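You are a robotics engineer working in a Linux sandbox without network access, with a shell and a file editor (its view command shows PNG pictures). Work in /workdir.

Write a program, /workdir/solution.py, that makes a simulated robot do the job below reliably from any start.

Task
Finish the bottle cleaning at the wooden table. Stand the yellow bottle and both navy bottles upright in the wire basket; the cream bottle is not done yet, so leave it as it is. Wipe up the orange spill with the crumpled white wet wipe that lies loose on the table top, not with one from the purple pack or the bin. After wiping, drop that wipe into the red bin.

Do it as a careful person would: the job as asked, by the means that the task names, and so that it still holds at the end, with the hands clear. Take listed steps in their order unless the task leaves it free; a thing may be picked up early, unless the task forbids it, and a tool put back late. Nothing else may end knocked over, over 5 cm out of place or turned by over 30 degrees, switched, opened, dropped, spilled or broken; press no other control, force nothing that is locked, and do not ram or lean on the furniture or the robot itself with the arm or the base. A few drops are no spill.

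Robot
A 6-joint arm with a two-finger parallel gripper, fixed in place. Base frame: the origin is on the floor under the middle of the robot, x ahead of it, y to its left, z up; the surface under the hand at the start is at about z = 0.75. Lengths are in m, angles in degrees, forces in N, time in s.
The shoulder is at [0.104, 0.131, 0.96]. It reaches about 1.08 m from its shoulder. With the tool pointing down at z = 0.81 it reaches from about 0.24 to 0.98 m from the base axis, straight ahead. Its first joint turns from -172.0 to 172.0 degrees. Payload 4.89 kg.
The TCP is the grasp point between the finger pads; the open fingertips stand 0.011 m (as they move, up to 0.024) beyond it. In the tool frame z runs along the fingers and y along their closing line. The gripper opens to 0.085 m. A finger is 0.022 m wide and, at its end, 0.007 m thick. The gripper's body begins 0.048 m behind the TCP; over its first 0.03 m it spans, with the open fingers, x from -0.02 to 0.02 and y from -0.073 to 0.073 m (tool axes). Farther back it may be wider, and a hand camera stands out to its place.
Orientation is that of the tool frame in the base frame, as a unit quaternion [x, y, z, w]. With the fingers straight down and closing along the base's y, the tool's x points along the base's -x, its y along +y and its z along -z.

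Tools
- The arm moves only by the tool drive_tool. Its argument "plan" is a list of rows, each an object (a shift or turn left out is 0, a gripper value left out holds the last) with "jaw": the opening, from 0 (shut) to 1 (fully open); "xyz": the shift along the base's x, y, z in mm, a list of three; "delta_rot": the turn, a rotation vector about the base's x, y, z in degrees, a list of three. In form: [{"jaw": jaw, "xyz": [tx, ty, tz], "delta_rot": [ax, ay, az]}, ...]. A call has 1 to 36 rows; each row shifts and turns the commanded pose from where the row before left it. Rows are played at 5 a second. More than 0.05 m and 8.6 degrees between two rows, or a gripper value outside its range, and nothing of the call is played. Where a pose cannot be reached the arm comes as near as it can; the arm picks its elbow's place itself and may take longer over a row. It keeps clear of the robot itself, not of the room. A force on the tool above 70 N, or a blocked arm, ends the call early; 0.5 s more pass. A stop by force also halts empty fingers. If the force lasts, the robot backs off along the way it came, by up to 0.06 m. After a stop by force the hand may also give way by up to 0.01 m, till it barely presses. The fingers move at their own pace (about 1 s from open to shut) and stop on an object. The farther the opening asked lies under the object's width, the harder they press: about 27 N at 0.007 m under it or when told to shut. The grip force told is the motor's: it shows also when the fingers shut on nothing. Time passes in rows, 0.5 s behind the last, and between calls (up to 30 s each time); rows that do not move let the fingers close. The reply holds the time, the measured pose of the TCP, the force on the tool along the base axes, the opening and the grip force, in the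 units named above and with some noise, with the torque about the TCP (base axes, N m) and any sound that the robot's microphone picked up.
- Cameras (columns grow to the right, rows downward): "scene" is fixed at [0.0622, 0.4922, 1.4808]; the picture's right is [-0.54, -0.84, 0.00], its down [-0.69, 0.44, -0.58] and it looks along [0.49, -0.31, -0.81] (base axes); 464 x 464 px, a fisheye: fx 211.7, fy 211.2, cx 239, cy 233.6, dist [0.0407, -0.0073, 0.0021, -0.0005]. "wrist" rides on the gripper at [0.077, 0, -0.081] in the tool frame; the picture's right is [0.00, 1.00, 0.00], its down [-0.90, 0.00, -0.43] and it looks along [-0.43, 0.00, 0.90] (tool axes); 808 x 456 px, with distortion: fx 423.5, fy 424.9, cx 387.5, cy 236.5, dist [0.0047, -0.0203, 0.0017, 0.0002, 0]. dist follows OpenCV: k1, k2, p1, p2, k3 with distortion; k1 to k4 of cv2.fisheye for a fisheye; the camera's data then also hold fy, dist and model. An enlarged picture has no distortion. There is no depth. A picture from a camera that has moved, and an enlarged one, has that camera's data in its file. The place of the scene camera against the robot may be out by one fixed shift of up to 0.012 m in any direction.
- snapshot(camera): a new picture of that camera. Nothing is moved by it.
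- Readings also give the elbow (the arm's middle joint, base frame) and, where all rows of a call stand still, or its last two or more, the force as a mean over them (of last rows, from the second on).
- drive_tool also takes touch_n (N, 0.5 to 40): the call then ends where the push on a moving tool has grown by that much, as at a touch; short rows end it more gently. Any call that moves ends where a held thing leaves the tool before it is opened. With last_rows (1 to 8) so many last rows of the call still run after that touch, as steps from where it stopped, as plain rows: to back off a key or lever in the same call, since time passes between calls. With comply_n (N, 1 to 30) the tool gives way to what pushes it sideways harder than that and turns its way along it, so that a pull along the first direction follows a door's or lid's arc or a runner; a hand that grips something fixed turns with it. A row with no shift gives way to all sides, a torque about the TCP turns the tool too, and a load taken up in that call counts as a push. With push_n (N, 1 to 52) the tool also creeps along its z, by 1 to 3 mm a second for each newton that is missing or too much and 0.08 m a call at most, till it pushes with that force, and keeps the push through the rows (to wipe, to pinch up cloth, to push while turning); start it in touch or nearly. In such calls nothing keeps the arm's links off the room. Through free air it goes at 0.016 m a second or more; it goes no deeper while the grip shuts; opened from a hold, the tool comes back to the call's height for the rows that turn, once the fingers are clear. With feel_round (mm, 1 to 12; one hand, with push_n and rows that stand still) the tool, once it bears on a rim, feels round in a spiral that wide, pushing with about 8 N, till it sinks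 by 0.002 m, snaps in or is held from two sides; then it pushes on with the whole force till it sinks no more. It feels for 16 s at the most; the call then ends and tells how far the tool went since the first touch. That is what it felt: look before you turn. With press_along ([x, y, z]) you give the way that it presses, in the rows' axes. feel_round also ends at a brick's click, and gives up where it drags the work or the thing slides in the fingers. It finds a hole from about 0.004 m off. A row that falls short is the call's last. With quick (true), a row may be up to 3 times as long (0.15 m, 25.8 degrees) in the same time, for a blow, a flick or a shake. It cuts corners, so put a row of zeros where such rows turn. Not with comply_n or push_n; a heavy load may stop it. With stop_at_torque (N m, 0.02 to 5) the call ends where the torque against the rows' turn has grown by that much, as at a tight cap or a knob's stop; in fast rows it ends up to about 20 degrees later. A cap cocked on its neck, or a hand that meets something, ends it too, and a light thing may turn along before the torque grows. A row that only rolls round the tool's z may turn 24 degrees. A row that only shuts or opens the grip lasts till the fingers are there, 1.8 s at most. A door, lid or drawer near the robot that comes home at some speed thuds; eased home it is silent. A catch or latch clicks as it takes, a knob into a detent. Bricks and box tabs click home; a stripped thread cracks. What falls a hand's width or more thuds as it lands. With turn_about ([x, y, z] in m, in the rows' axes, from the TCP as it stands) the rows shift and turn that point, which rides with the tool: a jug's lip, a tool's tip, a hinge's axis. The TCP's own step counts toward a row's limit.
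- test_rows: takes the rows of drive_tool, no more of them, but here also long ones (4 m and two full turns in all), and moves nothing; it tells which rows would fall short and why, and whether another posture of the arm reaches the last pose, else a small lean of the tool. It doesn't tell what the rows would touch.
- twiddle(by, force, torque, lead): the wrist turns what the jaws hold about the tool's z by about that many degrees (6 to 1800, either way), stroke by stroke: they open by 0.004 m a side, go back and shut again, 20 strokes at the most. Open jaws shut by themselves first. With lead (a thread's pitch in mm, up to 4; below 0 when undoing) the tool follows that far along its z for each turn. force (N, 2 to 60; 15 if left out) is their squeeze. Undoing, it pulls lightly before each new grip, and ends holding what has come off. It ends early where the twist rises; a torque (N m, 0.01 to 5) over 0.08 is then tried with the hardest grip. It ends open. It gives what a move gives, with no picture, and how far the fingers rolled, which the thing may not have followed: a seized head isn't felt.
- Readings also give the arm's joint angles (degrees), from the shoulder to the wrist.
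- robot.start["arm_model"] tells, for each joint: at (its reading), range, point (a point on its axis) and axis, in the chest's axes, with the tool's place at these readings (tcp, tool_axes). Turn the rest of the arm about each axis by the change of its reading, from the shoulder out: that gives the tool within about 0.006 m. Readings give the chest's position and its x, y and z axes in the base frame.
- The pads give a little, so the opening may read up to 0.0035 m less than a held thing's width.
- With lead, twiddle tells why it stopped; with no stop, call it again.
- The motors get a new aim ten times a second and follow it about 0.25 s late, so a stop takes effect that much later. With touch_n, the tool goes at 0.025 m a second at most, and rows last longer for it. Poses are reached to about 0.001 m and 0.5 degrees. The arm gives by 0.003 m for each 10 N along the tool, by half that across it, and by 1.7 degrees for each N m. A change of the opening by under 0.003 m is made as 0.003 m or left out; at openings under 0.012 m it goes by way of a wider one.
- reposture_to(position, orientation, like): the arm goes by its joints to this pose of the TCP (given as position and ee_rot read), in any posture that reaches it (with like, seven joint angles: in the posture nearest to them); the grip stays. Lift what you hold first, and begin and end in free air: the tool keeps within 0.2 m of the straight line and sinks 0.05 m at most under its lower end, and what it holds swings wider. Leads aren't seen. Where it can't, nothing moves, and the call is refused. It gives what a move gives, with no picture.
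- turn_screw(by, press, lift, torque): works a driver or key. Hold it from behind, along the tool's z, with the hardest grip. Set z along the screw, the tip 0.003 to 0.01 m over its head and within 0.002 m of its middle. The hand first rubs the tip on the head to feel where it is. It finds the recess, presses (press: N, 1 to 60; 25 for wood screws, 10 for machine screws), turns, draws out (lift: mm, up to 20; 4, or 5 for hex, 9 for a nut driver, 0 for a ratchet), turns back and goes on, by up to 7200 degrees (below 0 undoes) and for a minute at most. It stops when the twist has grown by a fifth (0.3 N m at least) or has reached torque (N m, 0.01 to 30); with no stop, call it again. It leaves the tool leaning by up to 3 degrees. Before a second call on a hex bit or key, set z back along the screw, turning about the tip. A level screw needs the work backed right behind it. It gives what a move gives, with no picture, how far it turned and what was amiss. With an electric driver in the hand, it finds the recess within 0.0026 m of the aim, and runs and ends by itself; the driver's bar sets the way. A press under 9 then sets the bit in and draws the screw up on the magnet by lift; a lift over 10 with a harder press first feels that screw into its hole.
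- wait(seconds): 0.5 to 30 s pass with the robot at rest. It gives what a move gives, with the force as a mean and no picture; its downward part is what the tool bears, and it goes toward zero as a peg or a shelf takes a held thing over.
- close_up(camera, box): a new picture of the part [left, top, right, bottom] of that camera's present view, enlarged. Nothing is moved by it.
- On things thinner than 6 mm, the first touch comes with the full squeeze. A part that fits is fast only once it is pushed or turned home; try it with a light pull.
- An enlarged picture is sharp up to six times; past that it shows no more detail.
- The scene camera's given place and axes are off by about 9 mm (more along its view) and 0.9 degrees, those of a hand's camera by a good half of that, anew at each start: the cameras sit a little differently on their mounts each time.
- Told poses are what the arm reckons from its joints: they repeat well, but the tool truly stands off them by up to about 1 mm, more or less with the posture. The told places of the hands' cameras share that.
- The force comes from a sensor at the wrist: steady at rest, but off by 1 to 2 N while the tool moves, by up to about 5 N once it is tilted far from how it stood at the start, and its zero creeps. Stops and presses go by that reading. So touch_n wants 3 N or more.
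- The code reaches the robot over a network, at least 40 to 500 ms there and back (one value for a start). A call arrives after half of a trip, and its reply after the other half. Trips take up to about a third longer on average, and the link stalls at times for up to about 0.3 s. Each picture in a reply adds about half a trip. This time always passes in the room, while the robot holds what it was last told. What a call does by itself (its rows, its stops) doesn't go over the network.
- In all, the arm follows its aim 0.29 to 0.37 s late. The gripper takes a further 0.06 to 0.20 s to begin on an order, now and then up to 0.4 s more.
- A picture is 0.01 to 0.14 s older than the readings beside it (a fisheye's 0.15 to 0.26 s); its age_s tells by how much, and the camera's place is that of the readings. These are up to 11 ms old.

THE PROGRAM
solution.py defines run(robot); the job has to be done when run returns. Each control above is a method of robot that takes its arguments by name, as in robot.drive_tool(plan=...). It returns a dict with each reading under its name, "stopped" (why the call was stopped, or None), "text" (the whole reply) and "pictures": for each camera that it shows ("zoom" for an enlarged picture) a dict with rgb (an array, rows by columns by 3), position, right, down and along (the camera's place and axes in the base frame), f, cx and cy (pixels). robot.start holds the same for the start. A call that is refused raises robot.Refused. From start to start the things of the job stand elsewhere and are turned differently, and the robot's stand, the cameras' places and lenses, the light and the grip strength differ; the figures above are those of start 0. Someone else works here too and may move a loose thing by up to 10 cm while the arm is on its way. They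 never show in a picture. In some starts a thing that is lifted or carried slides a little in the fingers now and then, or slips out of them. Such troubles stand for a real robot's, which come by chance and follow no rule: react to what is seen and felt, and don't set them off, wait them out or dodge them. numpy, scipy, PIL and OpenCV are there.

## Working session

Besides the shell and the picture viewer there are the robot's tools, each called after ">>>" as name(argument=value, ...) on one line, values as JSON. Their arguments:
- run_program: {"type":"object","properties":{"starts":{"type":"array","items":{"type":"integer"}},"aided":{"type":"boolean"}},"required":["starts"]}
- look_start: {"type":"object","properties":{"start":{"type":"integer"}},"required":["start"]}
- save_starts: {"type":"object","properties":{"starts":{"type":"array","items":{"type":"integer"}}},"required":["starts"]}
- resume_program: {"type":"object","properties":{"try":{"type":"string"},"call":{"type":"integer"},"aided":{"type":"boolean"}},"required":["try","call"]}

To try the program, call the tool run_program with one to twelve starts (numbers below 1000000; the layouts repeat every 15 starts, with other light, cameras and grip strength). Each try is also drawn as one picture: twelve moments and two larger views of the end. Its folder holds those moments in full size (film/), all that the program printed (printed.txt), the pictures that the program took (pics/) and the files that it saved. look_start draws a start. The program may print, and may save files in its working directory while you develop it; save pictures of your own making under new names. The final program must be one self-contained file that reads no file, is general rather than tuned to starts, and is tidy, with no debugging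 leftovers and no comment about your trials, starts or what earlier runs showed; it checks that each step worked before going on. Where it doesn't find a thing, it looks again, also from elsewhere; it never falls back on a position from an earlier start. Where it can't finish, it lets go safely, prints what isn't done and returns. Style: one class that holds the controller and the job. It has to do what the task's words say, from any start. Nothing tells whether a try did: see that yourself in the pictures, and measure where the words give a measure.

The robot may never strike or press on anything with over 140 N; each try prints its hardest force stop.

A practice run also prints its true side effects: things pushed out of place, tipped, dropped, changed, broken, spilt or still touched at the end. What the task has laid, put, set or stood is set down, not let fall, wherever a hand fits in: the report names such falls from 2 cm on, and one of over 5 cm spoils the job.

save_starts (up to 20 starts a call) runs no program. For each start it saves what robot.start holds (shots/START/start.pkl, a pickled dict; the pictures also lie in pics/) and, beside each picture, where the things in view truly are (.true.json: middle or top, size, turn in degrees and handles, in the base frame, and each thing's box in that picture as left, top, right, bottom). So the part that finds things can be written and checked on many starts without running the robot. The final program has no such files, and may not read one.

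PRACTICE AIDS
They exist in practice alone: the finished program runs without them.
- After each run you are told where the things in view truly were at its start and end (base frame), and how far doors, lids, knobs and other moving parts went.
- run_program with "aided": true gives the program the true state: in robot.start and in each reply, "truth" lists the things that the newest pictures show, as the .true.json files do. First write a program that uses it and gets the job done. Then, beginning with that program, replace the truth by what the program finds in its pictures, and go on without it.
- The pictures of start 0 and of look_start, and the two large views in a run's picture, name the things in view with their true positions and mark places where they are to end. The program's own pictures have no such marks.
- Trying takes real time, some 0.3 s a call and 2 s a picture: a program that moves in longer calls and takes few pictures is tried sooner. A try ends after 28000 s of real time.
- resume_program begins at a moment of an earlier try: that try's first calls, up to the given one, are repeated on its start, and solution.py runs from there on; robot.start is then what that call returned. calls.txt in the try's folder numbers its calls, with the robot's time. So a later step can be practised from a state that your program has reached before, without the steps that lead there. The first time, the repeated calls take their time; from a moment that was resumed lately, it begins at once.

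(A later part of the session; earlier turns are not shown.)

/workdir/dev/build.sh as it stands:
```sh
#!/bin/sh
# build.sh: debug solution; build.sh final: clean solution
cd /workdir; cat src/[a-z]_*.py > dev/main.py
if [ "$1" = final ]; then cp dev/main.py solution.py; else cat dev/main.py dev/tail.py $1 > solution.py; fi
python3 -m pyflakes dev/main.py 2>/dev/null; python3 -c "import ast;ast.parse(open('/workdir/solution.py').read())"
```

```bash
cd /workdir; cat src/c_view.py src/d_bottles.py
```

```text
# ---------------------------------------------------------------- pictures

WOOD_REDNESS = 0.29


def mounted(view, mount):
    """The view with its camera shifted and turned by the error of its mount."""
    place = view.told_place + view.told_axes @ mount[:3]
    axes = view.told_axes @ Rotation.from_rotvec(mount[3:]).as_matrix()
    return SimpleNamespace(**{**vars(view), "place": place, "axes": axes})


def project(view, points):
    """Pixels of points of the base frame; not a number for those behind the camera."""
    local = (points - view.place) @ view.axes
    depth = np.where(local[..., 2] > 0.01, local[..., 2], np.nan)
    x, y = local[..., 0] / depth, local[..., 1] / depth
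    k1, k2, p1, p2, k3 = view.dist
    r2 = np.minimum(x * x + y * y, 2.0)
    gain = 1 + r2 * (k1 + r2 * (k2 + r2 * k3))
    u = x * gain + 2 * p1 * x * y + p2 * (r2 + 2 * x * x)
    v = y * gain + 2 * p2 * x * y + p1 * (r2 + 2 * y * y)
    return np.clip(np.stack([u, v], -1) * view.lens[[0, 1], [0, 1]] + view.lens[:2, 2], -4000, 4000)


def on_level(view, pixels, z):
    """Where the rays of pixels meet the height z."""
    flat = cv2.undistortPoints(np.asarray(pixels, float).reshape(-1, 1, 2), view.lens, view.dist).reshape(-1, 2)
    rays = np.column_stack([flat, np.ones(len(flat))]) @ view.axes.T
    return view.place + rays * (z - view.place[2]) / np.minimum(rays[:, 2:], -1e-3)


def sample(view, image, points):
    """An image's values at a 2-D array of points; zero outside the picture."""
    pixels = np.nan_to_num(project(view, points), nan=-9).astype(np.float32)
    return cv2.remap(np.asarray(image, np.float32), pixels[..., 0], pixels[..., 1], cv2.INTER_LINEAR)


def level_grid(x0, x1, y0, y1, step, z=TABLE_Z):
    return np.stack(np.broadcast_arrays(np.arange(x0, x1, step)[:, None], np.arange(y0, y1, step), z), -1)


def disc(radius):
    return cv2.getStructuringElement(cv2.MORPH_ELLIPSE, (2 * radius + 1, 2 * radius + 1))


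def grown(mask, radius):
    """A mask grown by so many pixels, or shrunk if they are negative."""
    change = cv2.dilate if radius > 0 else cv2.erode
    return change(mask.astype(np.uint8), disc(abs(radius))) > 0


def convex_cover(mask):
    """The convex hulls of a mask's larger parts."""
    cover = np.zeros(mask.shape, np.uint8)
    for contour in cv2.findContours(grown(grown(mask, -2), 7).astype(np.uint8), cv2.RETR_EXTERNAL, cv2.CHAIN_APPROX_SIMPLE)[0]:
        cv2.fillConvexPoly(cover, cv2.convexHull(contour), 1)
    return grown(cover, -5)


def draw_solid(canvas, rings, origin=(0, 0)):
    """Fill the outline of a solid that is given by the pixels of its successive cross-sections."""
    for pair in np.concatenate([rings[:-1], rings[1:]], 1):
        fixed = np.round((pair[np.isfinite(pair[:, 0])] - origin) * 16).astype(np.int32)
        if len(fixed) > 2:
            cv2.fillConvexPoly(canvas, cv2.convexHull(fixed), 1, cv2.LINE_8, 4)
    return canvas


def silhouette(view, rings):
    return draw_solid(np.zeros(view.level.shape, np.uint8), project(view, rings)) > 0


def finger_mask(view, pose, opening, margin):
    """The pixels that the fingers may cover."""
    tip, half = tip_length(opening), opening / 2
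    sections = [(0.011, half, half + 0.007, tip + margin), (0.011, half, half + 0.014, tip - 0.008),
                (0.011, half, half + 0.015, tip - 0.038), (0.017, half - 0.002, half + 0.031, tip - 0.048),
                (0.018, half - 0.015, half + 0.032, tip - 0.07)]
    finger = np.array([[(sx * (x + margin), y, z) for sx in (-1, 1) for y in (inner - margin, outer + margin)]
                       for x, inner, outer, z in sections])
    left, right = (silhouette(view, pose[:3] + (finger * (1, side, 1)) @ tool_axes(pose).T) for side in (-1, 1))
    return left | right


def colour_logs(picture):
    return np.log(cv2.GaussianBlur(picture["rgb"].astype(np.float32), (0, 0), 0.9) + 6)


def colour_cast(picture):
    """The tint of light and camera, as logarithms of red, green and blue, judged by the wood in a picture."""
    logs = colour_logs(picture)
    red, blue = logs[..., 0] - logs[..., 1], logs[..., 2] - logs[..., 1]
    wood = (blue < -0.3) & (red > 0.1) & (red < 0.6)
    warmth = np.median(red[wood & (blue <= np.median(blue[wood]))]) - WOOD_REDNESS if wood.any() else 0.0
    return np.array([warmth, 0, -0.8 * warmth], np.float32)


def make_view(picture, pose, opening, cast, mount):
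    """A wrist picture with its camera model and its colours as logarithms: brightness, red and blue over green."""
    logs = colour_logs(picture) - cast
    lens = np.array([[picture["f"], 0, picture["cx"]], [0, picture["fy"], picture["cy"]], [0, 0, 1.0]])
    view = SimpleNamespace(
        told_place=np.array(picture["position"]), lens=lens, dist=np.array(picture["dist"], float),
        told_axes=np.column_stack([picture["right"], picture["down"], picture["along"]]),
        level=logs[..., 1].copy(), red=logs[..., 0] - logs[..., 1], blue=logs[..., 2] - logs[..., 1])
    view.pose, view.opening, view.colours = pose, opening, colour_masks(view.level, view.red, view.blue)
    return with_mount(view, mount)


def with_mount(view, mount):
    """The view seen through a calibrated mount, or else with a wide berth round the fingers."""
    view = mounted(view, np.zeros(6) if mount is None else mount)
    view.free = ~finger_mask(view, view.pose, view.opening, 0.006 if mount is None else 0.002)
    return view


def colour_masks(level, red, blue):
    return {
        "navy": (blue + red > 0.24) & (blue > -0.08) & (level + 0.5 * blue < 4.15) & (red > -0.12) & (red < 0.5),
        "yellow": (blue < -0.95) & (red < 0.5) & (level > 3.2),
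        "cream": (blue < -0.12) & (blue > -0.75) & (red < 0.1 - 0.13 * blue) & (red > -0.02) & (level > 4.1),
        "purple": (blue > 0.33) & (level + 0.5 * blue > 4.15) & (np.abs(red) < 0.1),
        "red": red > 0.62,
        "wood": (blue < -0.2) & (blue > -0.95) & (red > 0.1 - 0.13 * blue) & (red < 0.55),
    }


def table_matches(views):
    """Patches of wood grain seen in two views: (view, view, pixel, pixel, weights of the match)."""
    step, half, search = 0.002, 15, 9
    grid = level_grid(0.1, 1.2, -0.85, 0.75, step)
    grain, valid = [], []
    for view in views:
        wood = sample(view, view.colours["wood"] & view.free, grid)
        level = sample(view, view.level, grid)
        grain.append(cv2.GaussianBlur(level, (0, 0), 0.8) - cv2.GaussianBlur(level, (0, 0), 4.0))
        valid.append(cv2.blur(wood, (2 * half + 11, 2 * half + 11)) > 0.985)
    matches, edge = [], half + search
    for a, b in combinations(range(len(views)), 2):
        for i, j in np.argwhere((valid[a] & valid[b])[edge:-edge:half, edge:-edge:half]) * half + edge:
            fit = cv2.matchTemplate(grain[b][i - edge:i + edge + 1, j - edge:j + edge + 1],
                                    grain[a][i - half:i + half + 1, j - half:j + half + 1], cv2.TM_CCOEFF_NORMED)
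            r, c = np.unravel_index(fit.argmax(), fit.shape)
            if fit[r, c] < 0.55 or not (0 < r < 2 * search and 0 < c < 2 * search):
                continue
            p = fit[r - 1:r + 2, c - 1:c + 2].astype(float)
            twist = (p[0, 2] + p[2, 0] - p[0, 0] - p[2, 2]) / 4
            bend = np.array([[2 * p[1, 1] - p[0, 1] - p[2, 1], twist], [twist, 2 * p[1, 1] - p[1, 0] - p[1, 2]]])
            if np.linalg.eigvalsh(bend)[0] > 0.005:
                shift = np.linalg.solve(bend, [(p[2, 1] - p[0, 1]) / 2, (p[1, 2] - p[1, 0]) / 2]) + (r - search, c - search)
                there = grid[i, j] + np.r_[shift * step, 0]
                matches.append((a, b, project(views[a], grid[i, j]), project(views[b], there), np.linalg.cholesky(bend)))
    return matches


def calibrate_mount(views):
    """The error of the camera's mount (shift, turn) that makes the table's grain agree between views."""
    matches = table_matches(views)
    if len(matches) < 25:
        return None
    first, second, first_pixel, second_pixel, weight = map(np.array, zip(*matches))
    which, pixels = np.r_[first, second], np.vstack([first_pixel, second_pixel])
    spread = np.array([0.004] * 3 + [0.008] * 3)

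    def misfit(scaled):
        points = np.zeros((len(which), 3))
        for k in np.unique(which):
            points[which == k] = on_level(mounted(views[k], scaled * spread), pixels[which == k], TABLE_Z)
        apart = (points[:len(first)] - points[len(first):])[:, :2]
        return np.r_[np.einsum("ni,nij->nj", apart, weight).ravel() / 0.0004, scaled]

    rough = optimize.least_squares(misfit, np.zeros(6), loss="soft_l1").x
    return optimize.least_squares(misfit, rough, loss="cauchy").x * spread


# ---------------------------------------------------------------- finding the bottles

# Cross-sections of the bottles from foot to lid: height, half width, half thickness.
PROFILES = {
    "navy": np.array([[0, 0.029, 0.017], [0.02, 0.0305, 0.019], [0.102, 0.0305, 0.0193], [0.12, 0.0268, 0.018],
                      [0.143, 0.0178, 0.0146], [0.172, 0.0176, 0.0146]]),
    "yellow": np.array([[0, 0.0335, 0.0175], [0.012, 0.0347, 0.0187], [0.08, 0.032, 0.017], [0.135, 0.0322, 0.0148],
                        [0.16, 0.0325, 0.014]]),
    "cream": np.array([[0, 0.032, 0.0185], [0.025, 0.035, 0.0205], [0.075, 0.031, 0.019], [0.105, 0.035, 0.0205],
                       [0.134, 0.032, 0.0185]]),
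}
BOTTLE_COUNTS = {"navy": 2, "yellow": 1, "cream": 1}

# A bottle: the middle of its foot and its axes (columns: wide way, thin way, foot to lid).
Bottle = namedtuple("Bottle", "kind foot axes")


def standing(kind, x, y, yaw):
    return Bottle(kind, np.array([x, y, TABLE_Z]), np.column_stack([heading(yaw), heading(yaw + 90), UP]))


def middle_of(bottle):
    return bottle.foot + bottle.axes[:, 2] * PROFILES[bottle.kind][-1, 0] / 2


def tilt_of(bottle):
    return float(np.degrees(np.arccos(np.clip(bottle.axes[2, 2], -1, 1))))


def is_upright(bottle):
    return tilt_of(bottle) < 1


OVAL = np.sign(heading(np.arange(20) * 18.0)) * np.abs(heading(np.arange(20) * 18.0)) ** 0.9


def bottle_rings(bottle, swell=0.0):
    profile = PROFILES[bottle.kind] + (0, swell, swell)
    profile[[0, -1], 0] += (-swell, swell)
    rings = OVAL * profile[:, None, [1, 2, 0]] + UP * profile[:, None, :1]
    return bottle.foot + rings @ bottle.axes.T


def bottle_evidence(view, kind, others=(), waste_bin=None):
    """Per pixel: 1 for the bottle's colour, -1 for background, 0 where gloss or another thing may hide the bottle."""
    own = grown(grown(view.colours[kind], 2), -2)
    hiding = np.zeros_like(own)
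    for colour in {"navy", "yellow", "cream", "red"} - {kind}:
        hiding |= view.colours[colour]
    evidence = np.where(own, 1.0, np.where(grown(grown(hiding, -2), 4), 0.0, -1.0)).astype(np.float32)
    if kind == "yellow":
        evidence[convex_cover(own) & ~own] = 0
    for other in others:
        covered = silhouette(view, bottle_rings(other, 0.002))
        evidence[covered & (own if other.kind == kind else ~own)] = 0
    if waste_bin is not None:
        evidence[silhouette(view, block_rings(waste_bin, waste_bin.top - 0.01))] = 0
    return evidence * view.free


def overlap(view, evidence, bottle):
    """The pixels of a bottle's outline that speak for it and against it. Its glossy lid never speaks against."""
    rings = project(view, bottle_rings(bottle))
    if np.isnan(rings).any():
        return 0.0, 0.0
    low = np.maximum(np.floor(rings.min((0, 1))).astype(int), 0)
    high = np.ceil(rings.max((0, 1))).astype(int) + 1
    patch = evidence[low[1]:max(high[1], 0), low[0]:max(high[0], 0)]
    if patch.size == 0:
        return 0.0, 0.0
    canvas = draw_solid(np.zeros(patch.shape, np.uint8), rings, low)
    pro = np.maximum(patch, 0)[canvas > 0].sum()
    lid = bottle.foot + bottle.axes[:, 2] * PROFILES[bottle.kind][-1, 0]
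    if (view.place - lid) @ bottle.axes[:, 2] > 0:
        cv2.fillConvexPoly(canvas, np.round((rings[-1] - low) * 16).astype(np.int32), 0, cv2.LINE_8, 4)
    return float(pro), float(-np.minimum(patch, 0)[canvas > 0].sum())


def tally(views, evidence, bottle):
    """Per view, the areas for and against a bottle, in square metres at the bottle's distance."""
    middle = middle_of(bottle)
    return np.array([np.array(overlap(view, layer, bottle)) * (np.linalg.norm(middle - view.place) / view.lens[0, 0]) ** 2
                     for view, layer in zip(views, evidence)])


def climb(score, start, steps, halvings):
    """A local maximum by compass search: the best parameters and their score."""
    best, steps = np.array(start, float), np.diag(steps).astype(float)
    top = score(best)
    for _ in range(halvings):
        for _ in range(12):
            origin = best
            for step in steps:
                for trial in (best + step, best - step):
                    value = score(trial)
                    if value > top:
                        best, top = trial, value
                        break
            if best is origin:
                break
            trial = 2 * best - origin
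            value = score(trial)
            if value > top:
                best, top = trial, value
        steps /= 2
    return best, top


def cover(views, evidence, bottle):
    """How well a bottle covers its colour in the views."""
    return sum(np.linalg.norm(middle_of(bottle) - view.place) * np.subtract(*overlap(view, layer, bottle))
               for view, layer in zip(views, evidence))


def fit_bottle(views, evidence, build, starts, steps):
    """The bottle built from parameters that covers its colour best, sought from several starts."""
    def score(parameters):
        return cover(views, evidence, build(*parameters))

    rough = max((climb(score, start, steps, 2) for start in starts), key=lambda result: result[1])
    return build(*climb(score, rough[0], np.divide(steps, 3), 4)[0])


def fit_standing(views, evidence, kind, x, y):
    return fit_bottle(views, evidence, lambda *p: standing(kind, *p), [(x, y, yaw) for yaw in (0, 60, 120)],
                      (0.008, 0.008, 20))


def displaced(bottle, shift, turn):
    """A bottle shifted, turned about its middle by a rotation vector in its own axes, and let down on the table."""
    axes = bottle.axes @ Rotation.from_rotvec(turn, degrees=True).as_matrix()
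    moved = Bottle(bottle.kind, middle_of(bottle) + shift - axes[:, 2] * PROFILES[bottle.kind][-1, 0] / 2, axes)
    return moved._replace(foot=moved.foot + UP * (TABLE_Z + 0.002 - bottle_rings(moved)[..., 2].min()))


def fit_fallen(views, evidence, guess):
    """A bottle that rests in any attitude, sought from a guess."""
    return fit_bottle(views, evidence, lambda x, y, *turn: displaced(guess, (x, y, 0), turn),
                      [(0, 0, 0, 0, spin) for spin in (0, 60, 120)], (0.01, 0.01, 10, 10, 20))


def fallen_guesses(views, evidence, kind, x, y):
    """The few attitudes and places near (x, y) in which a fallen bottle lies best along its colour."""
    places = level_grid(x - 0.09, x + 0.1, y - 0.09, y + 0.1, 0.012, 0.0).reshape(-1, 1, 3)
    heights = np.linspace(0.005, PROFILES[kind][-1, 0] - 0.005, 7)[:, None]
    guesses = []
    for tilt in (25, 45, 65, 90):
        poses = [displaced(standing(kind, 0, 0, yaw), 0, (tilt, 0, 0)) for yaw in range(0, 360, 15)]
        points = (places + np.vstack([pose.foot + heights * pose.axes[:, 2] for pose in poses]))
        votes = sum(sample(view, cv2.blur(layer, (15, 15)), points) for view, layer in zip(views, evidence))
        place, pose = divmod(votes.reshape(-1, len(heights)).sum(1).argmax(), len(poses))
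        guesses += [displaced(poses[pose], places[place, 0], (0, flip, 0)) for flip in (0, 180)]
    return sorted(guesses, key=lambda guess: -cover(views, evidence, guess))[:4]


def likeliest(views, evidence, upright, guesses):
    """An upright bottle, unless a fallen one that is sought from the guesses explains the views clearly better."""
    fits = [fit_fallen(views, evidence, guess) for guess in guesses]
    fallen = max(fits, key=lambda fit: cover(views, evidence, fit))
    if tilt_of(fallen) < 8:
        upright = max(upright, fit_standing(views, evidence, fallen.kind, *middle_of(fallen)[:2]),
                      key=lambda fit: cover(views, evidence, fit))
    elif cover(views, evidence, fallen) > 1.05 * cover(views, evidence, upright):
        return right_way_round(views, fallen)
    return upright


def right_way_round(views, bottle):
    """A fallen yellow bottle, turned end for end if the dark seam of its collar shows at its foot."""
    if bottle.kind != "yellow" or tilt_of(bottle) < 45:
        return bottle
    ends = middle_of(bottle) + UP * 0.013 + np.outer((-1, 1), np.linspace(0.046, 0.07, 49))[..., None] * bottle.axes[:, 2]
    seams = [cv2.morphologyEx(sample(view, view.level, ends), cv2.MORPH_BLACKHAT, np.ones((1, 11), np.uint8))
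             for view in views if sample(view, view.free, ends).min() > 0.99]
    foot, collar = sum((seam[:, 5:-5].max(1) for seam in seams), np.zeros(2))
    return displaced(bottle, 0, (0, 180, 0)) if foot > collar else bottle


def densest(views, evidence, allowed, heights, blur):
    """The allowed point of a grid over which most of a colour shows at these heights."""
    grid, mask = allowed
    votes = sum(np.maximum(sample(view, layer, grid + UP * z), -0.7)
                for view, layer in zip(views, evidence) for z in heights)
    return grid.reshape(-1, 3)[np.where(mask, cv2.GaussianBlur(votes, (0, 0), blur), -np.inf).argmax(), :2]


def search_standing(views, evidence, kind, allowed):
    heights = np.linspace(0.02, PROFILES[kind][-1, 0] - 0.03, 6)
    return fit_standing(views, evidence, kind, *densest(views, evidence, allowed, heights, 1.0))


def search_bottle(views, evidence, kind, allowed):
    """The best supported bottle of a kind, standing or fallen; else None."""
    if sum((layer > 0).sum() for layer in evidence) < 200:
        return None
    guesses = fallen_guesses(views, evidence, kind, *densest(views, evidence, allowed, (0.02, 0.04), 2.0))
    best = likeliest(views, evidence, search_standing(views, evidence, kind, allowed), guesses)
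    return best if support(views, evidence, best) > (0.55 if kind == "cream" else 0.7) else None


def support(views, evidence, bottle):
    """The share of a bottle's visible outline that shows its colour; zero unless two views show it."""
    areas = tally(views, evidence, bottle)
    return areas[:, 0].sum() / areas.sum() if (areas[:, 0] > 0.001).sum() >= 2 else 0.0


def refit(views, bottle, others, waste_bin):
    """A bottle fitted anew from where it is thought to be, and its support."""
    evidence = [bottle_evidence(view, bottle.kind, others, waste_bin) for view in views]
    upright = fit_standing(views, evidence, bottle.kind, *middle_of(bottle)[:2])
    bottle = likeliest(views, evidence, upright, [bottle])
    return bottle, support(views, evidence, bottle)


def find_bottles(views, table, waste_bin, earlier):
    """The bottles on the table: sought where they were earlier, then as standing anywhere, then in any attitude."""
    def evidence(kind, others):
        return [bottle_evidence(view, kind, others, waste_bin) for view in views]

    allowed = table.grid[::2, ::2], grown(table.top, 5)[::2, ::2]
    fits = [refit(views, bottle, earlier[:k] + earlier[k + 1:], waste_bin) for k, bottle in enumerate(earlier)]
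    found, guesses = [bottle for bottle, share in fits if share > 0.88], []
    kept = len(found)
    for kind, count in BOTTLE_COUNTS.items():
        for _ in range(count - sum(bottle.kind == kind for bottle in found)):
            guesses.append(search_standing(views, evidence(kind, found + guesses), kind, allowed))
    for k, guess in enumerate(guesses):
        bottle = search_bottle(views, evidence(guess.kind, found + guesses[k + 1:]), guess.kind, allowed)
        found += [] if bottle is None else [bottle]
    for k in range(kept, len(found)):
        found[k] = refit(views, found[k], found[:k] + found[k + 1:], waste_bin)[0]
    return found


def sameness(before, after, bottle):
    """How nearly a bottle fills the same pixels in two views: close to 1 if it has ridden along with the hand."""
    region = silhouette(before, bottle_rings(bottle, 0.015)) & before.free
    first, second = (grown(grown(view.colours[bottle.kind], 2), -2) & region for view in (before, after))
    return (first & second).sum() / max((first | second).sum(), 1000)


def bottle_blocks(bottle):
    """The room that a bottle takes, as obstacles."""
    profile = PROFILES[bottle.kind]
    (height, cap_x, cap_y), (_, half_x, half_y) = profile[-1], profile.max(0)
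    if is_upright(bottle):
        x, y, yaw = *bottle.foot[:2], bearing(bottle.axes[:, 0])
        shoulder = profile[profile[:, 1] > 0.8 * half_x, 0].max() + 0.008
        return [Block(x, y, yaw, half_x, half_y, half_y, TABLE_Z + shoulder, 0, False),
                Block(x, y, yaw, cap_x, cap_y + 0.003, cap_y, TABLE_Z + height + 0.006, 0, False)]
    rings = bottle_rings(bottle).reshape(-1, 3)
    (x, y), size, yaw = cv2.minAreaRect(rings[:, :2].astype(np.float32))
    return [Block(x, y, yaw, size[0] / 2, size[1] / 2, 0.008, rings[:, 2].max(), 0, False)]
```

```bash
cd /workdir; cat src/e_things.py src/f_plan.py
```

```text
# ---------------------------------------------------------------- finding the other things

def basket_at(x, y, yaw):
    return Block(x, y, yaw, 0.149, 0.109, 0.025, TABLE_Z + 0.148, 0.135, True)


def bin_at(x, y):
    return Block(x, y, 0, 0.116, 0.116, 0.116, TABLE_Z + 0.242, 0.11, False)


def top_of(block):
    return np.array([block.x, block.y, block.top])


def block_outline(block, z, count=120):
    """Points round a block at the height z."""
    shrink = block.flare * (block.top - z)
    half = np.array([block.half_x, block.half_y]) - shrink
    corner = min(block.corner, half.min())
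    arcs = np.vstack([heading(np.linspace(start, start + 90, 10))[:, :2] * corner + np.multiply(half - corner, side)
                      for start, side in zip((0, 90, 180, 270), ((1, 1), (-1, 1), (-1, -1), (1, -1)))])
    loop = np.vstack([arcs, arcs[:1]])
    way = np.r_[0, np.cumsum(np.linalg.norm(np.diff(loop, axis=0), axis=1) + 1e-9)]
    u, v = (np.interp(np.arange(count) * way[-1] / count, way, loop[:, k])[:, None] for k in (0, 1))
    return (block.x, block.y, z) + u * heading(block.yaw) + v * heading(block.yaw + 90)


def block_rings(block, bottom=TABLE_Z):
    return np.array([block_outline(block, z, 40) for z in (bottom, block.top)])


def vote(views, masks, grid, hidden=()):
    """Per grid point: the share of the views that show the mask there, and how many views show the point at all."""
    shown = [view.free & ~np.any([silhouette(view, rings) for rings in hidden], axis=0) for view in views]
    seen = sum(sample(view, free, grid) for view, free in zip(views, shown))
    hits = sum(sample(view, mask * free, grid) for view, mask, free in zip(views, masks, shown))
    return hits / np.maximum(seen, 0.5), seen


def patches(mask, least):
    """The connected parts of a mask that have at least so many cells, largest first."""
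    labels, count = ndimage.label(mask)
    sizes = np.bincount(labels.ravel(), minlength=count + 1)[1:]
    return [labels == k + 1 for k in np.argsort(-sizes) if sizes[k] >= least]


def find_table(views):
    """The table top as a map, and the two walls that it stands against as (outward normal, offset)."""
    grid = level_grid(0.1, 1.3, -1.0, 1.0, 0.004)
    wood = np.max([sample(view, grown(view.colours["wood"] & view.free, -1), grid) for view in views], axis=0) > 0.5
    parts = patches(grown(grown(wood, -2), 3), 8000)
    if not parts:
        return None
    points, edge = grid[parts[0]], grid[parts[0] & ~grown(parts[0], -1)]

    def wall(facing):
        options = [(normal, np.percentile(points @ normal, 99.9)) for normal in heading(facing + np.arange(-20, 20.1, 0.5))]
        normal, offset = max(options, key=lambda option: (np.abs(edge @ option[0] - option[1]) < 0.005).sum())
        return normal, np.median((edge @ normal)[np.abs(edge @ normal - offset) < 0.008])

    walls = [wall(0), wall(-90)]
    top = grown(grown(np.pad(parts[0], 30), 24), -24)[30:-30, 30:-30]
    top = np.logical_or.accumulate(top[:, ::-1], axis=1)[:, ::-1]
    for normal, offset in walls:
        top &= grid @ normal < offset
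    corner = np.linalg.solve([walls[0][0], walls[1][0], UP], [walls[0][1], walls[1][1], TABLE_Z])
    return SimpleNamespace(grid=grid, top=top, walls=walls, corner=corner,
                           inland=ndimage.distance_transform_edt(top) * 0.004)


def table_margin(table, points):
    """How far points lie inside the edge of the table top."""
    cells = np.round((points[..., :2] - table.grid[0, 0, :2]) / 0.004).astype(int)
    cells = np.clip(cells, 0, np.array(table.top.shape) - 1)
    return table.inland[cells[..., 0], cells[..., 1]]


def find_bin(views, earlier):
    """The red bin: the cone that covers most red and least wood; else None."""
    evidence = [(grown(view.colours["red"], -1) * 1.0 - view.colours["wood"]) * view.free for view in views]
    if sum((layer > 0).sum() for layer in evidence) < 3000:
        return None
    evidence = [layer[::2, ::2].astype(np.float32) for layer in evidence]

    def areas(centre):
        rings = block_rings(bin_at(*centre))
        inside = [layer[draw_solid(np.zeros(layer.shape, np.uint8), project(view, rings) / 2) > 0]
                  for view, layer in zip(views, evidence)]
        return np.array([sum((part > 0).sum() for part in inside), sum((part < 0).sum() for part in inside)])

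    grid = level_grid(0.1, 1.2, -0.9, 0.9, 0.01)
    votes = sum(sample(view, view.colours["red"] & view.free, grid + UP * z) for view in views for z in (0.05, 0.14, 0.23))
    starts = [grid.reshape(-1, 3)[cv2.GaussianBlur(votes, (0, 0), 7).argmax()]] + ([top_of(earlier)] if earlier else [])
    centre, _ = max((climb(lambda centre: np.subtract(*areas(centre)), start[:2], (0.03, 0.03), 6) for start in starts),
                    key=lambda result: result[1])
    red, wood = areas(centre)
    return bin_at(*centre) if red > 600 and wood < 0.15 * red else None


def bin_is_gone(view, waste_bin):
    """Whether the view shows bare wood over much of the bin's outline."""
    outline = silhouette(view, block_rings(waste_bin)) & view.free
    return (grown(view.colours["wood"], -2) & outline).sum() > 0.15 * outline.sum() + 3000


def rim_ridges(view, grid):
    """How much each point of a 2 mm grid at the rim's height looks like thick grey wire."""
    blue = sample(view, view.level + view.blue, grid)
    seen = grown(sample(view, view.free, grid) > 0.99, -3)
    ridge = cv2.morphologyEx(cv2.GaussianBlur(blue, (0, 0), 1.0), cv2.MORPH_TOPHAT, disc(4))
    return np.minimum(ridge, 0.9) * seen, seen


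def find_basket(views):
    """The wire basket, by the outline of its rim; else None."""
    step, rim_z = 0.002, basket_at(0, 0, 0).top
    grid = level_grid(0.0, 1.2, -1.0, 0.9, step, rim_z)
    ridges, seen = (sum(layers).astype(np.float32) for layers in zip(*(rim_ridges(view, grid) for view in views)))
    coarse = cv2.GaussianBlur(ridges / np.maximum(seen, 1) ** 0.5, (0, 0), 1.5)[::2, ::2]
    options = []
    for yaw in range(0, 180, 3):
        stencil = np.zeros((97, 97), np.float32)
        cells = np.round(block_outline(basket_at(0, 0, yaw), rim_z, 250)[:, :2] / (2 * step)).astype(int) + 48
        np.add.at(stencil, tuple(cells.T), 1)
        fit = cv2.matchTemplate(coarse, stencil, cv2.TM_CCORR)
        i, j = np.unravel_index(fit.argmax(), fit.shape)
        options.append((fit[i, j], *grid[2 * (i + 48), 2 * (j + 48), :2], yaw))

    def along_rim(layer, parameters):
        cells = (block_outline(basket_at(*parameters), rim_z, 300) - grid[0, 0])[:, :2] / step
        return ndimage.map_coordinates(layer, cells.T, order=1)

    best, _ = max((climb(lambda p: along_rim(ridges, p).mean(), option[1:], (0.003, 0.003, 1.5), 4)
                   for option in sorted(options)[-4:]), key=lambda result: result[1])
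    shown = along_rim(seen, best)
    clearness = along_rim(ridges, best).sum() / max(shown.sum(), 1)
    return basket_at(*best) if (shown > 0.5).mean() > 0.45 and clearness > 0.25 else None


def missing_rim(view, basket):
    """The share of the basket's rim where the view shows bare wood instead."""
    lines = [block_outline(basket._replace(half_x=basket.half_x - inset, half_y=basket.half_y - inset), basket.top, 300)
             for inset in (-0.001, 0.002, 0.005)]
    return (sample(view, grown(view.colours["wood"] & view.free, -1), np.array(lines)) > 0.5).all(0).mean()


def find_pack(views, table):
    """The purple pack of fresh wipes."""
    share, _ = vote(views, [view.colours["purple"] for view in views], table.grid + UP * 0.025)
    parts = patches(grown(grown((share > 0.4) & table.top, 4), -4), 250)
    if not parts:
        return None
    (x, y), size, yaw = cv2.minAreaRect(table.grid[parts[0]][:, :2].astype(np.float32))
    return Block(x, y, yaw, size[0] / 2 + 0.004, size[1] / 2 + 0.004, 0.01, TABLE_Z + 0.048, 0, False)


def pale_mask(view):
    """Pixels as pale as a wipe, clean or stained, and much paler than what is round them."""
    side = int(view.lens[0, 0] * 0.09 / max(view.place[2] - TABLE_Z, 0.1))
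    contrast = cv2.morphologyEx(view.level + view.blue, cv2.MORPH_TOPHAT, np.ones((side, side), np.uint8))
    greyish = (np.abs(view.blue + 0.15) < 0.28) & (view.red > -0.12) & (view.red < 0.2 - 0.4 * view.blue)
    return greyish & (view.level > 4.1) & (contrast > 0.95)


def find_wipe(views, table, hidden):
    """The points of the loose wipe on the table top; hidden lists the solids that are not it."""
    grid = level_grid(0.15, 1.2, -0.9, 0.9, 0.003, TABLE_Z + 0.012)
    share, seen = vote(views, [pale_mask(view) for view in views], grid, hidden)
    mask = (share > 0.7) & (seen > min(len(views), 2) - 0.2) & (table_margin(table, grid) > 0.012)
    parts = [part for part in patches(grown(grown(mask, -1), 2), 140) if part.sum() < 2800]
    return grid[parts[0]] if parts else None


def orange_map(views, grid, hidden):
    """How much more orange than the wood round it each grid point looks in most views, and how much lighter."""
    tints, lights = [], []
    for view in views:
        covered = np.any([silhouette(view, rings) for rings in hidden], axis=0)
        bare = sample(view, view.colours["wood"] & view.free & ~covered, grid) > 0.99
        weight = cv2.GaussianBlur(bare.astype(np.float32), (0, 0), 25) + 1e-6
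        for layers, image in ((tints, view.red + 0.42 * view.blue), (lights, view.level + view.red)):
            value = sample(view, image, grid)
            layers.append(np.ma.array(value - cv2.GaussianBlur(value * bare, (0, 0), 25) / weight, mask=~bare))
    return (np.ma.median(np.ma.array(layers), axis=0).filled(0).astype(np.float32) for layers in (tints, lights))


def find_spill(views, table, hidden):
    """The points of the orange spill."""
    grid = level_grid(0.15, 1.2, -0.9, 0.9, 0.003)
    tint, light = orange_map(views, grid, hidden)
    mask = (tint > 0.05) & (light > 0.17) & (table_margin(table, grid) > 0.01)
    parts = patches(grown(grown(grown(mask, -1), 3), -2), 50)
    return grid[max(parts, key=lambda part: (tint * light)[part].sum())] if parts else None


def find_residue(views, spill, hidden):
    """The points round a wiped spill that are still orange, or that no view shows; None if there are none to speak of."""
    x, y, _ = spill.mean(0)
    grid = level_grid(x - 0.12, x + 0.12, y - 0.12, y + 0.12, 0.003)
    tint, light = orange_map(views, grid, hidden)
    apart = np.linalg.norm(grid[:, :, None] - spill, axis=-1).min(-1)
    _, seen = vote(views, [view.free for view in views], grid, hidden)
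    mask = grown(grown((tint > 0.055) & (light > 0.08), -1), 1) & (apart < 0.03) | (seen < 0.5) & (apart < 0.003)
    return grid[mask] if mask.sum() > 6 else None


def find_hollow(view, waste_bin):
    """The middle and the heading of the darkest strip near the middle of the bin: a hollow among the old wipes."""
    strip = level_grid(-0.06, 0.061, -0.012, 0.0121, 0.004, 0.0)

    def brightness(way):
        aside, turn = way
        points = top_of(waste_bin) + strip[..., :1] * heading(turn) + (strip[..., 1:2] + aside) * heading(turn + 90)
        return sample(view, np.where(view.free, np.exp(view.level), 150), points).mean() * (1 + 8 * abs(aside))

    aside, turn = min(product(np.arange(-0.02, 0.021, 0.005), range(0, 180, 10)), key=brightness)
    return top_of(waste_bin) + aside * heading(turn + 90), turn


def changed_area(before, after, waste_bin):
    """The area within the bin's rim whose brightness differs between two views from the same place."""
    grid = level_grid(-0.1, 0.1, -0.1, 0.1, 0.002, 0.0)
    inside = np.linalg.norm(grid, axis=-1) < 0.1
    levels = []
    for view in (before, after):
        inside &= grown(sample(view, view.free, grid + top_of(waste_bin)) > 0.99, -3)
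        levels.append(cv2.GaussianBlur(sample(view, view.level, grid + top_of(waste_bin)), (0, 0), 1.5))
    change = (levels[1] - levels[0])[inside]
    return (np.abs(change - np.median(change)) > 0.25).sum() * 0.002 ** 2 if inside.any() else 0.0


# ---------------------------------------------------------------- planning

CAMERA = np.array([0.077, 0.0, -0.081])
SIGHT = np.array([-0.334, 0.0, 0.943])
GRIP_HEIGHTS = {"navy": 0.162, "yellow": 0.137}
SURE_WIDTHS = {"navy": 0.04, "yellow": 0.032}

# Grips on a standing bottle: the closing direction from its wide way, how far off its middle, and a cost.
# The tab and hinge of a lid lie the thin way, which matters on the small navy lids.
CLOSINGS = {
    "navy": [(skew, 0.0, 0.014 * (abs(skew) / 60) ** 3) for skew in range(-90, 90, 10)],
    "yellow": [(90 + skew, off, 0.0004 * abs(skew) + 0.3 * off) for skew in range(-24, 25, 8) for off in (0, 0.01, 0.018)] +
              [(0, 0.0, 0.016)],
}


def eased(start, goal, step):
    """The rows of a straight move that starts and ends slowly."""
    way = goal - start
    count = int(max(np.linalg.norm(way[:3]), np.hypot(way[3], way[4]) / 190) / step) + 4
    speeds = np.minimum(np.minimum(np.arange(1, count + 1), np.arange(count, 0, -1)), 3)
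    return start + way * (np.cumsum(speeds) / speeds.sum())[:, None]


def steady(start, goal, step):
    """The rows of a straight move at an even pace."""
    return np.linspace(start, goal, int(np.linalg.norm(goal[:3] - start[:3]) / step) + 2)[1:]


def leg_gaps(gaps, starts, ends, count=6):
    """The least gap along each of several straight legs."""
    return gaps(np.linspace(starts, ends, count).reshape(-1, 5)).reshape(count, -1).min(0)


def route_cost(gaps, risks, route):
    """The length of a route, with tolls for its risks and for passing close to things; infinite if it is blocked."""
    ways = np.diff(route, axis=0)
    lengths = np.maximum(np.linalg.norm(ways[:, :3], axis=1), np.hypot(ways[:, 3], ways[:, 4]) * 0.004)
    poses = np.vstack([np.linspace(a, b, int(length / 0.015) + 2) for a, b, length in zip(route, route[1:], lengths)])
    gap = gaps(poses)
    if gap.min() < min(0.005, gap[0] - 0.002, gap[-1] - 0.002) or gap[1:].min() == -1:
        return np.inf
    tolls = 8 * np.maximum(0.035 - gap, 0) + (risks(poses) if risks else 0)
    return lengths.sum() + 0.08 * len(lengths) + tolls.sum()


def raised(pose, z, inward=0.0):
    """A pose lifted to a height at least, and drawn toward the robot."""
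    return shifted(pose, UP * max(z - pose[2], 0) - heading(bearing(pose[:3] - SHOULDER)) * inward)


def high_routes(start, goal):
    """Routes that go over the top."""
    for z, inward in product(max(start[2], goal[2]) + np.array([0.01, 0.05, 0.12, 0.2]), (0.0, 0.07)):
        first, last = raised(start, z, inward), raised(goal, z)
        yield from ([start, first, goal], [start, last, goal], [start, first, last, goal],
                    [start, raised(start, start[2] + 0.06, inward), last, goal])


def low_routes(start, goal):
    """Routes that keep to the start's height and climb only near the goal."""
    inward = bearing(SHOULDER - start[:3])
    sidesteps = [[]] + [[shifted(start, heading(inward + turn) * 0.14)] for turn in range(-90, 91, 45)]
    for sidestep, reach, turn in product(sidesteps, (0.2, 0.27), range(-90, 91, 30)):
        near = shifted(goal, heading(bearing(start - goal) + turn) * reach + UP * (start[2] + 0.01 - goal[2]))
        yield [start, *sidestep, near, raised(near, goal[2]), goal]


def detour(start, goal, chance, keep_lean):
    """A route by way of a random place above the middle of the table."""
    via = start + (goal - start) * chance.uniform(0, 1, 5)
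    via[:3] = chance.uniform((0.35, -0.4, 1.0), (0.8, 0.3, 1.35))
    via[4] *= 1 if keep_lean else chance.uniform(0, 1)
    middle = [via] if chance.random() < 0.6 else [np.r_[via[:3], end[3], via[4]] for end in (start, goal)]
    first = raised(start, start[2] + chance.uniform(0, 0.2), chance.uniform(0, 0.1))
    last = raised(goal, goal[2] + chance.uniform(0, 0.15), chance.uniform(0, 0.05))
    return [start] + [first] * (chance.random() < 0.6) + middle + [last] * (chance.random() < 0.6) + [goal]


def plan_route(gaps, risks, start, goal):
    """The poses of the cheapest clear route to a goal; else None. With risks, a load is carried."""
    routes = [[start, goal]]
    if risks or gaps(np.linspace(start, goal, 60)).min() < 0.03:
        routes += [*high_routes(start, goal), *(low_routes(start, goal) if risks else ())]
    costs = [route_cost(gaps, risks, np.array(route)) for route in routes]
    chance = np.random.default_rng(0)
    while len(routes) < 400 and min(costs) > len(routes) / 14:
        routes.append(detour(start, goal, chance, risks is not None))
        costs.append(route_cost(gaps, risks, np.array(routes[-1])))
    return routes[int(np.argmin(costs))][1:] if np.isfinite(min(costs)) else None


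def viewpoints(target, distance, sight, aside):
    """Poses that show a target so far aside in the picture, and how far each is from the wanted distance and sight."""
    turn, lean, stretch = np.array(list(product(range(-180, 180, 15), range(-40, 41, 10), (1, 1.15, 1.35, 1.6, 2)))).T
    poses = np.column_stack([np.zeros((len(turn), 3)), turn, lean])
    axes = tool_axes(poses)
    rays = axes @ (SIGHT + (0, aside, 0)) / np.hypot(1, aside)
    poses[:, :3] = target - rays * (distance * stretch)[:, None] - axes @ CAMERA
    return unwound(poses), 2 * np.arccos(np.clip(rays @ sight, -1, 1)) + 1.5 * (stretch - 1)


def sight_line(toward, slant):
    """The direction toward a bearing, slanted from straight down."""
    return tool_axes([0, 0, 0, toward, slant])[:, 2]


def gripped(bottle, pose):
    """A bottle in the frame of the tool."""
    axes = tool_axes(pose)
    return Bottle(bottle.kind, (bottle.foot - pose[:3]) @ axes, axes.T @ bottle.axes)


def carried(held, pose):
    """A bottle that is given in the frame of the tool, in the base frame."""
    axes = tool_axes(pose)
    return Bottle(held.kind, pose[:3] + axes @ held.foot, axes @ held.axes)


def bottle_spheres(bottle):
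    profile = PROFILES[bottle.kind]
    heights = np.linspace(0.012, profile[-1, 0] - 0.012, 7)
    wide, thin = (np.interp(heights, profile[:, 0], profile[:, k]) for k in (1, 2))
    centres = [np.column_stack([side * (wide - thin), 0 * heights, heights]) for side in (-1, 1)]
    return np.column_stack([bottle.foot + np.vstack(centres) @ bottle.axes.T, np.tile(thin + 0.002, 2)])


def backed_off(poses, rise=0.06):
    """Poses drawn back along the fingers until they are higher by so much."""
    fingers = tool_axes(poses)[..., 2]
    return shifted(poses, fingers * rise / fingers[..., 2:])


def grasp_options(bottle):
    """Ways to grip a bottle, with the pose to come in from and a cost. A sure one is squarely on the bottle's top."""
    profile, axis, top = PROFILES[bottle.kind], bottle.axes[:, 2], GRIP_HEIGHTS[bottle.kind]
    if is_upright(bottle):
        ways = [(top, off * np.sign(lean), bearing(bottle.axes[:, 0]) + skew + side, lean,
                 cost + 0.00015 * abs(lean) + 0.00005 * lean)
                for (skew, off, cost), side, lean in product(CLOSINGS[bottle.kind], (-90, 90), range(-50, 51, 10))]
    else:
        lying = tilt_of(bottle) > 55
        ways = [(height, 0, bearing(-axis) + 90 - 90 * side, side * lean,
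                 0.0002 * abs(tilt_of(bottle) / 2 - lean) + 0.15 * abs(height - (0.1 if lying else top)))
                for height, side, lean in product((0.05, 0.075, 0.1, 0.125, top), (-1, 1), range(-45, 56, 5))]
    height, off, turn, lean, cost = np.array(ways).T
    poses = np.column_stack([np.zeros((len(ways), 3)), turn, lean])
    axes = tool_axes(poses)
    sections = np.column_stack([np.interp(height, profile[:, 0], profile[:, k]) for k in (1, 2)])
    width = 2 * np.linalg.norm(sections * (axes[..., 1] @ bottle.axes[:, :2]), axis=1)
    sure = (height == top) & (off == 0) & (width < SURE_WIDTHS[bottle.kind]) & (tilt_of(bottle) < 55)
    pad = tip_length(width)[:, None] - 0.019
    poses[:, :3] = bottle.foot + axis * height[:, None] - heading(turn) * off[:, None] - axes[..., 2] * pad
    fingertip = poses[:, 2] + axes[:, 2, 2] * tip_length(width) - np.abs(axes[:, 2, 0]) * 0.011
    poses[:, 2] += np.maximum(TABLE_Z + 0.009 - fingertip, 0)
    poses = unwound(poses)
    entries = backed_off(poses, 0.06 if is_upright(bottle) else 0.09)
    spheres = bottle_spheres(bottle)
    centres = poses[:, None, :3] + HAND_BODY[:, :3] @ axes.transpose(0, 2, 1)
    apart = np.linalg.norm(centres[:, :, None] - spheres[:, :3], axis=-1) - HAND_BODY[:, 3:] - spheres[:, 3]
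    return [SimpleNamespace(pose=poses[k], entry=entries[k], width=width[k], sure=sure[k],
                            opening=min(np.ceil((width[k] + spare) / 0.004) * 0.004, FULL_OPENING),
                            cost=cost[k] + 0.4 * (0.03 - spare))
            for k in np.flatnonzero(apart.min((1, 2)) > 0) for spare in (0.03, 0.013)]


def upright_lean(held):
    """The lean of the hand at which a held bottle is upright."""
    return float(np.degrees(np.arctan2(-held.axes[0, 2], -held.axes[2, 2])))


def settled(bottle):
    """A bottle as it comes to rest on the table when it is let go."""
    if tilt_of(bottle) > 45:
        return displaced(bottle, 0, np.zeros(3))
    return standing(bottle.kind, *middle_of(bottle)[:2], bearing(bottle.axes[:, 0]))


def resting_poses(held, lean, spots):
    """For every spot and heading, the pose at which a held bottle rests with its middle over the spot."""
    poses = []
    for turn in range(-180, 180, 15):
        bottle = carried(held, np.array([0, 0, 0, turn, lean]))
        base = np.r_[middle_of(bottle)[:2], bottle_rings(bottle)[..., 2].min()]
        poses += [np.r_[spot - base, turn, lean] for spot in spots]
    return unwound(poses)


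def basket_spots(basket, bottles):
    """Places on the basket's floor, and how much each is in the way of these and further bottles."""
    along, across = np.array(list(product(np.linspace(-0.084, 0.084, 7), np.linspace(-0.044, 0.044, 5)))).T
    spots = along[:, None] * heading(basket.yaw) + across[:, None] * heading(basket.yaw + 90)
    spots += (basket.x, basket.y, TABLE_Z + 0.005)
    crowding = sum(np.maximum(0.14 - np.linalg.norm((spots - middle_of(bottle))[:, :2], axis=1), 0) for bottle in bottles)
    return spots, 0.1 * (crowding - np.hypot(along, across))


def pinch_place(wipe):
    """Where to pinch the wipe with these points, and the heading of its length there."""
    def near(centre, radius):
        return wipe[np.linalg.norm(wipe - centre, axis=1) < radius]

    middle = near(wipe[np.linalg.norm(wipe - wipe.mean(0), axis=1).argmin()], 0.03).mean(0)
    return middle, bearing(np.linalg.eigh(np.cov(near(middle, 0.055)[:, :2].T))[1][:, 1])


def raster(spill, toward, margin, spacing):
    """The corners of to-and-fro strokes along a heading that cover a spill's points with a margin."""
    along, across = spill @ heading(toward), spill @ heading(toward + 90)
    low, high = across.min() - margin, across.max() + margin
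    corners = []
    for count, lane in enumerate(np.linspace(low, high, int((high - low) / spacing) + 2)):
        part = along[np.abs(across - lane) < margin + spacing]
        ends = (part.min() - margin, part.max() + margin) if len(part) else ()
        corners += [end * heading(toward) + lane * heading(toward + 90) for end in ends[::1 if count % 2 else -1]]
    return np.array(corners)
```

```bash
cd /workdir; sh dev/build.sh
```

```text
(no output)
```

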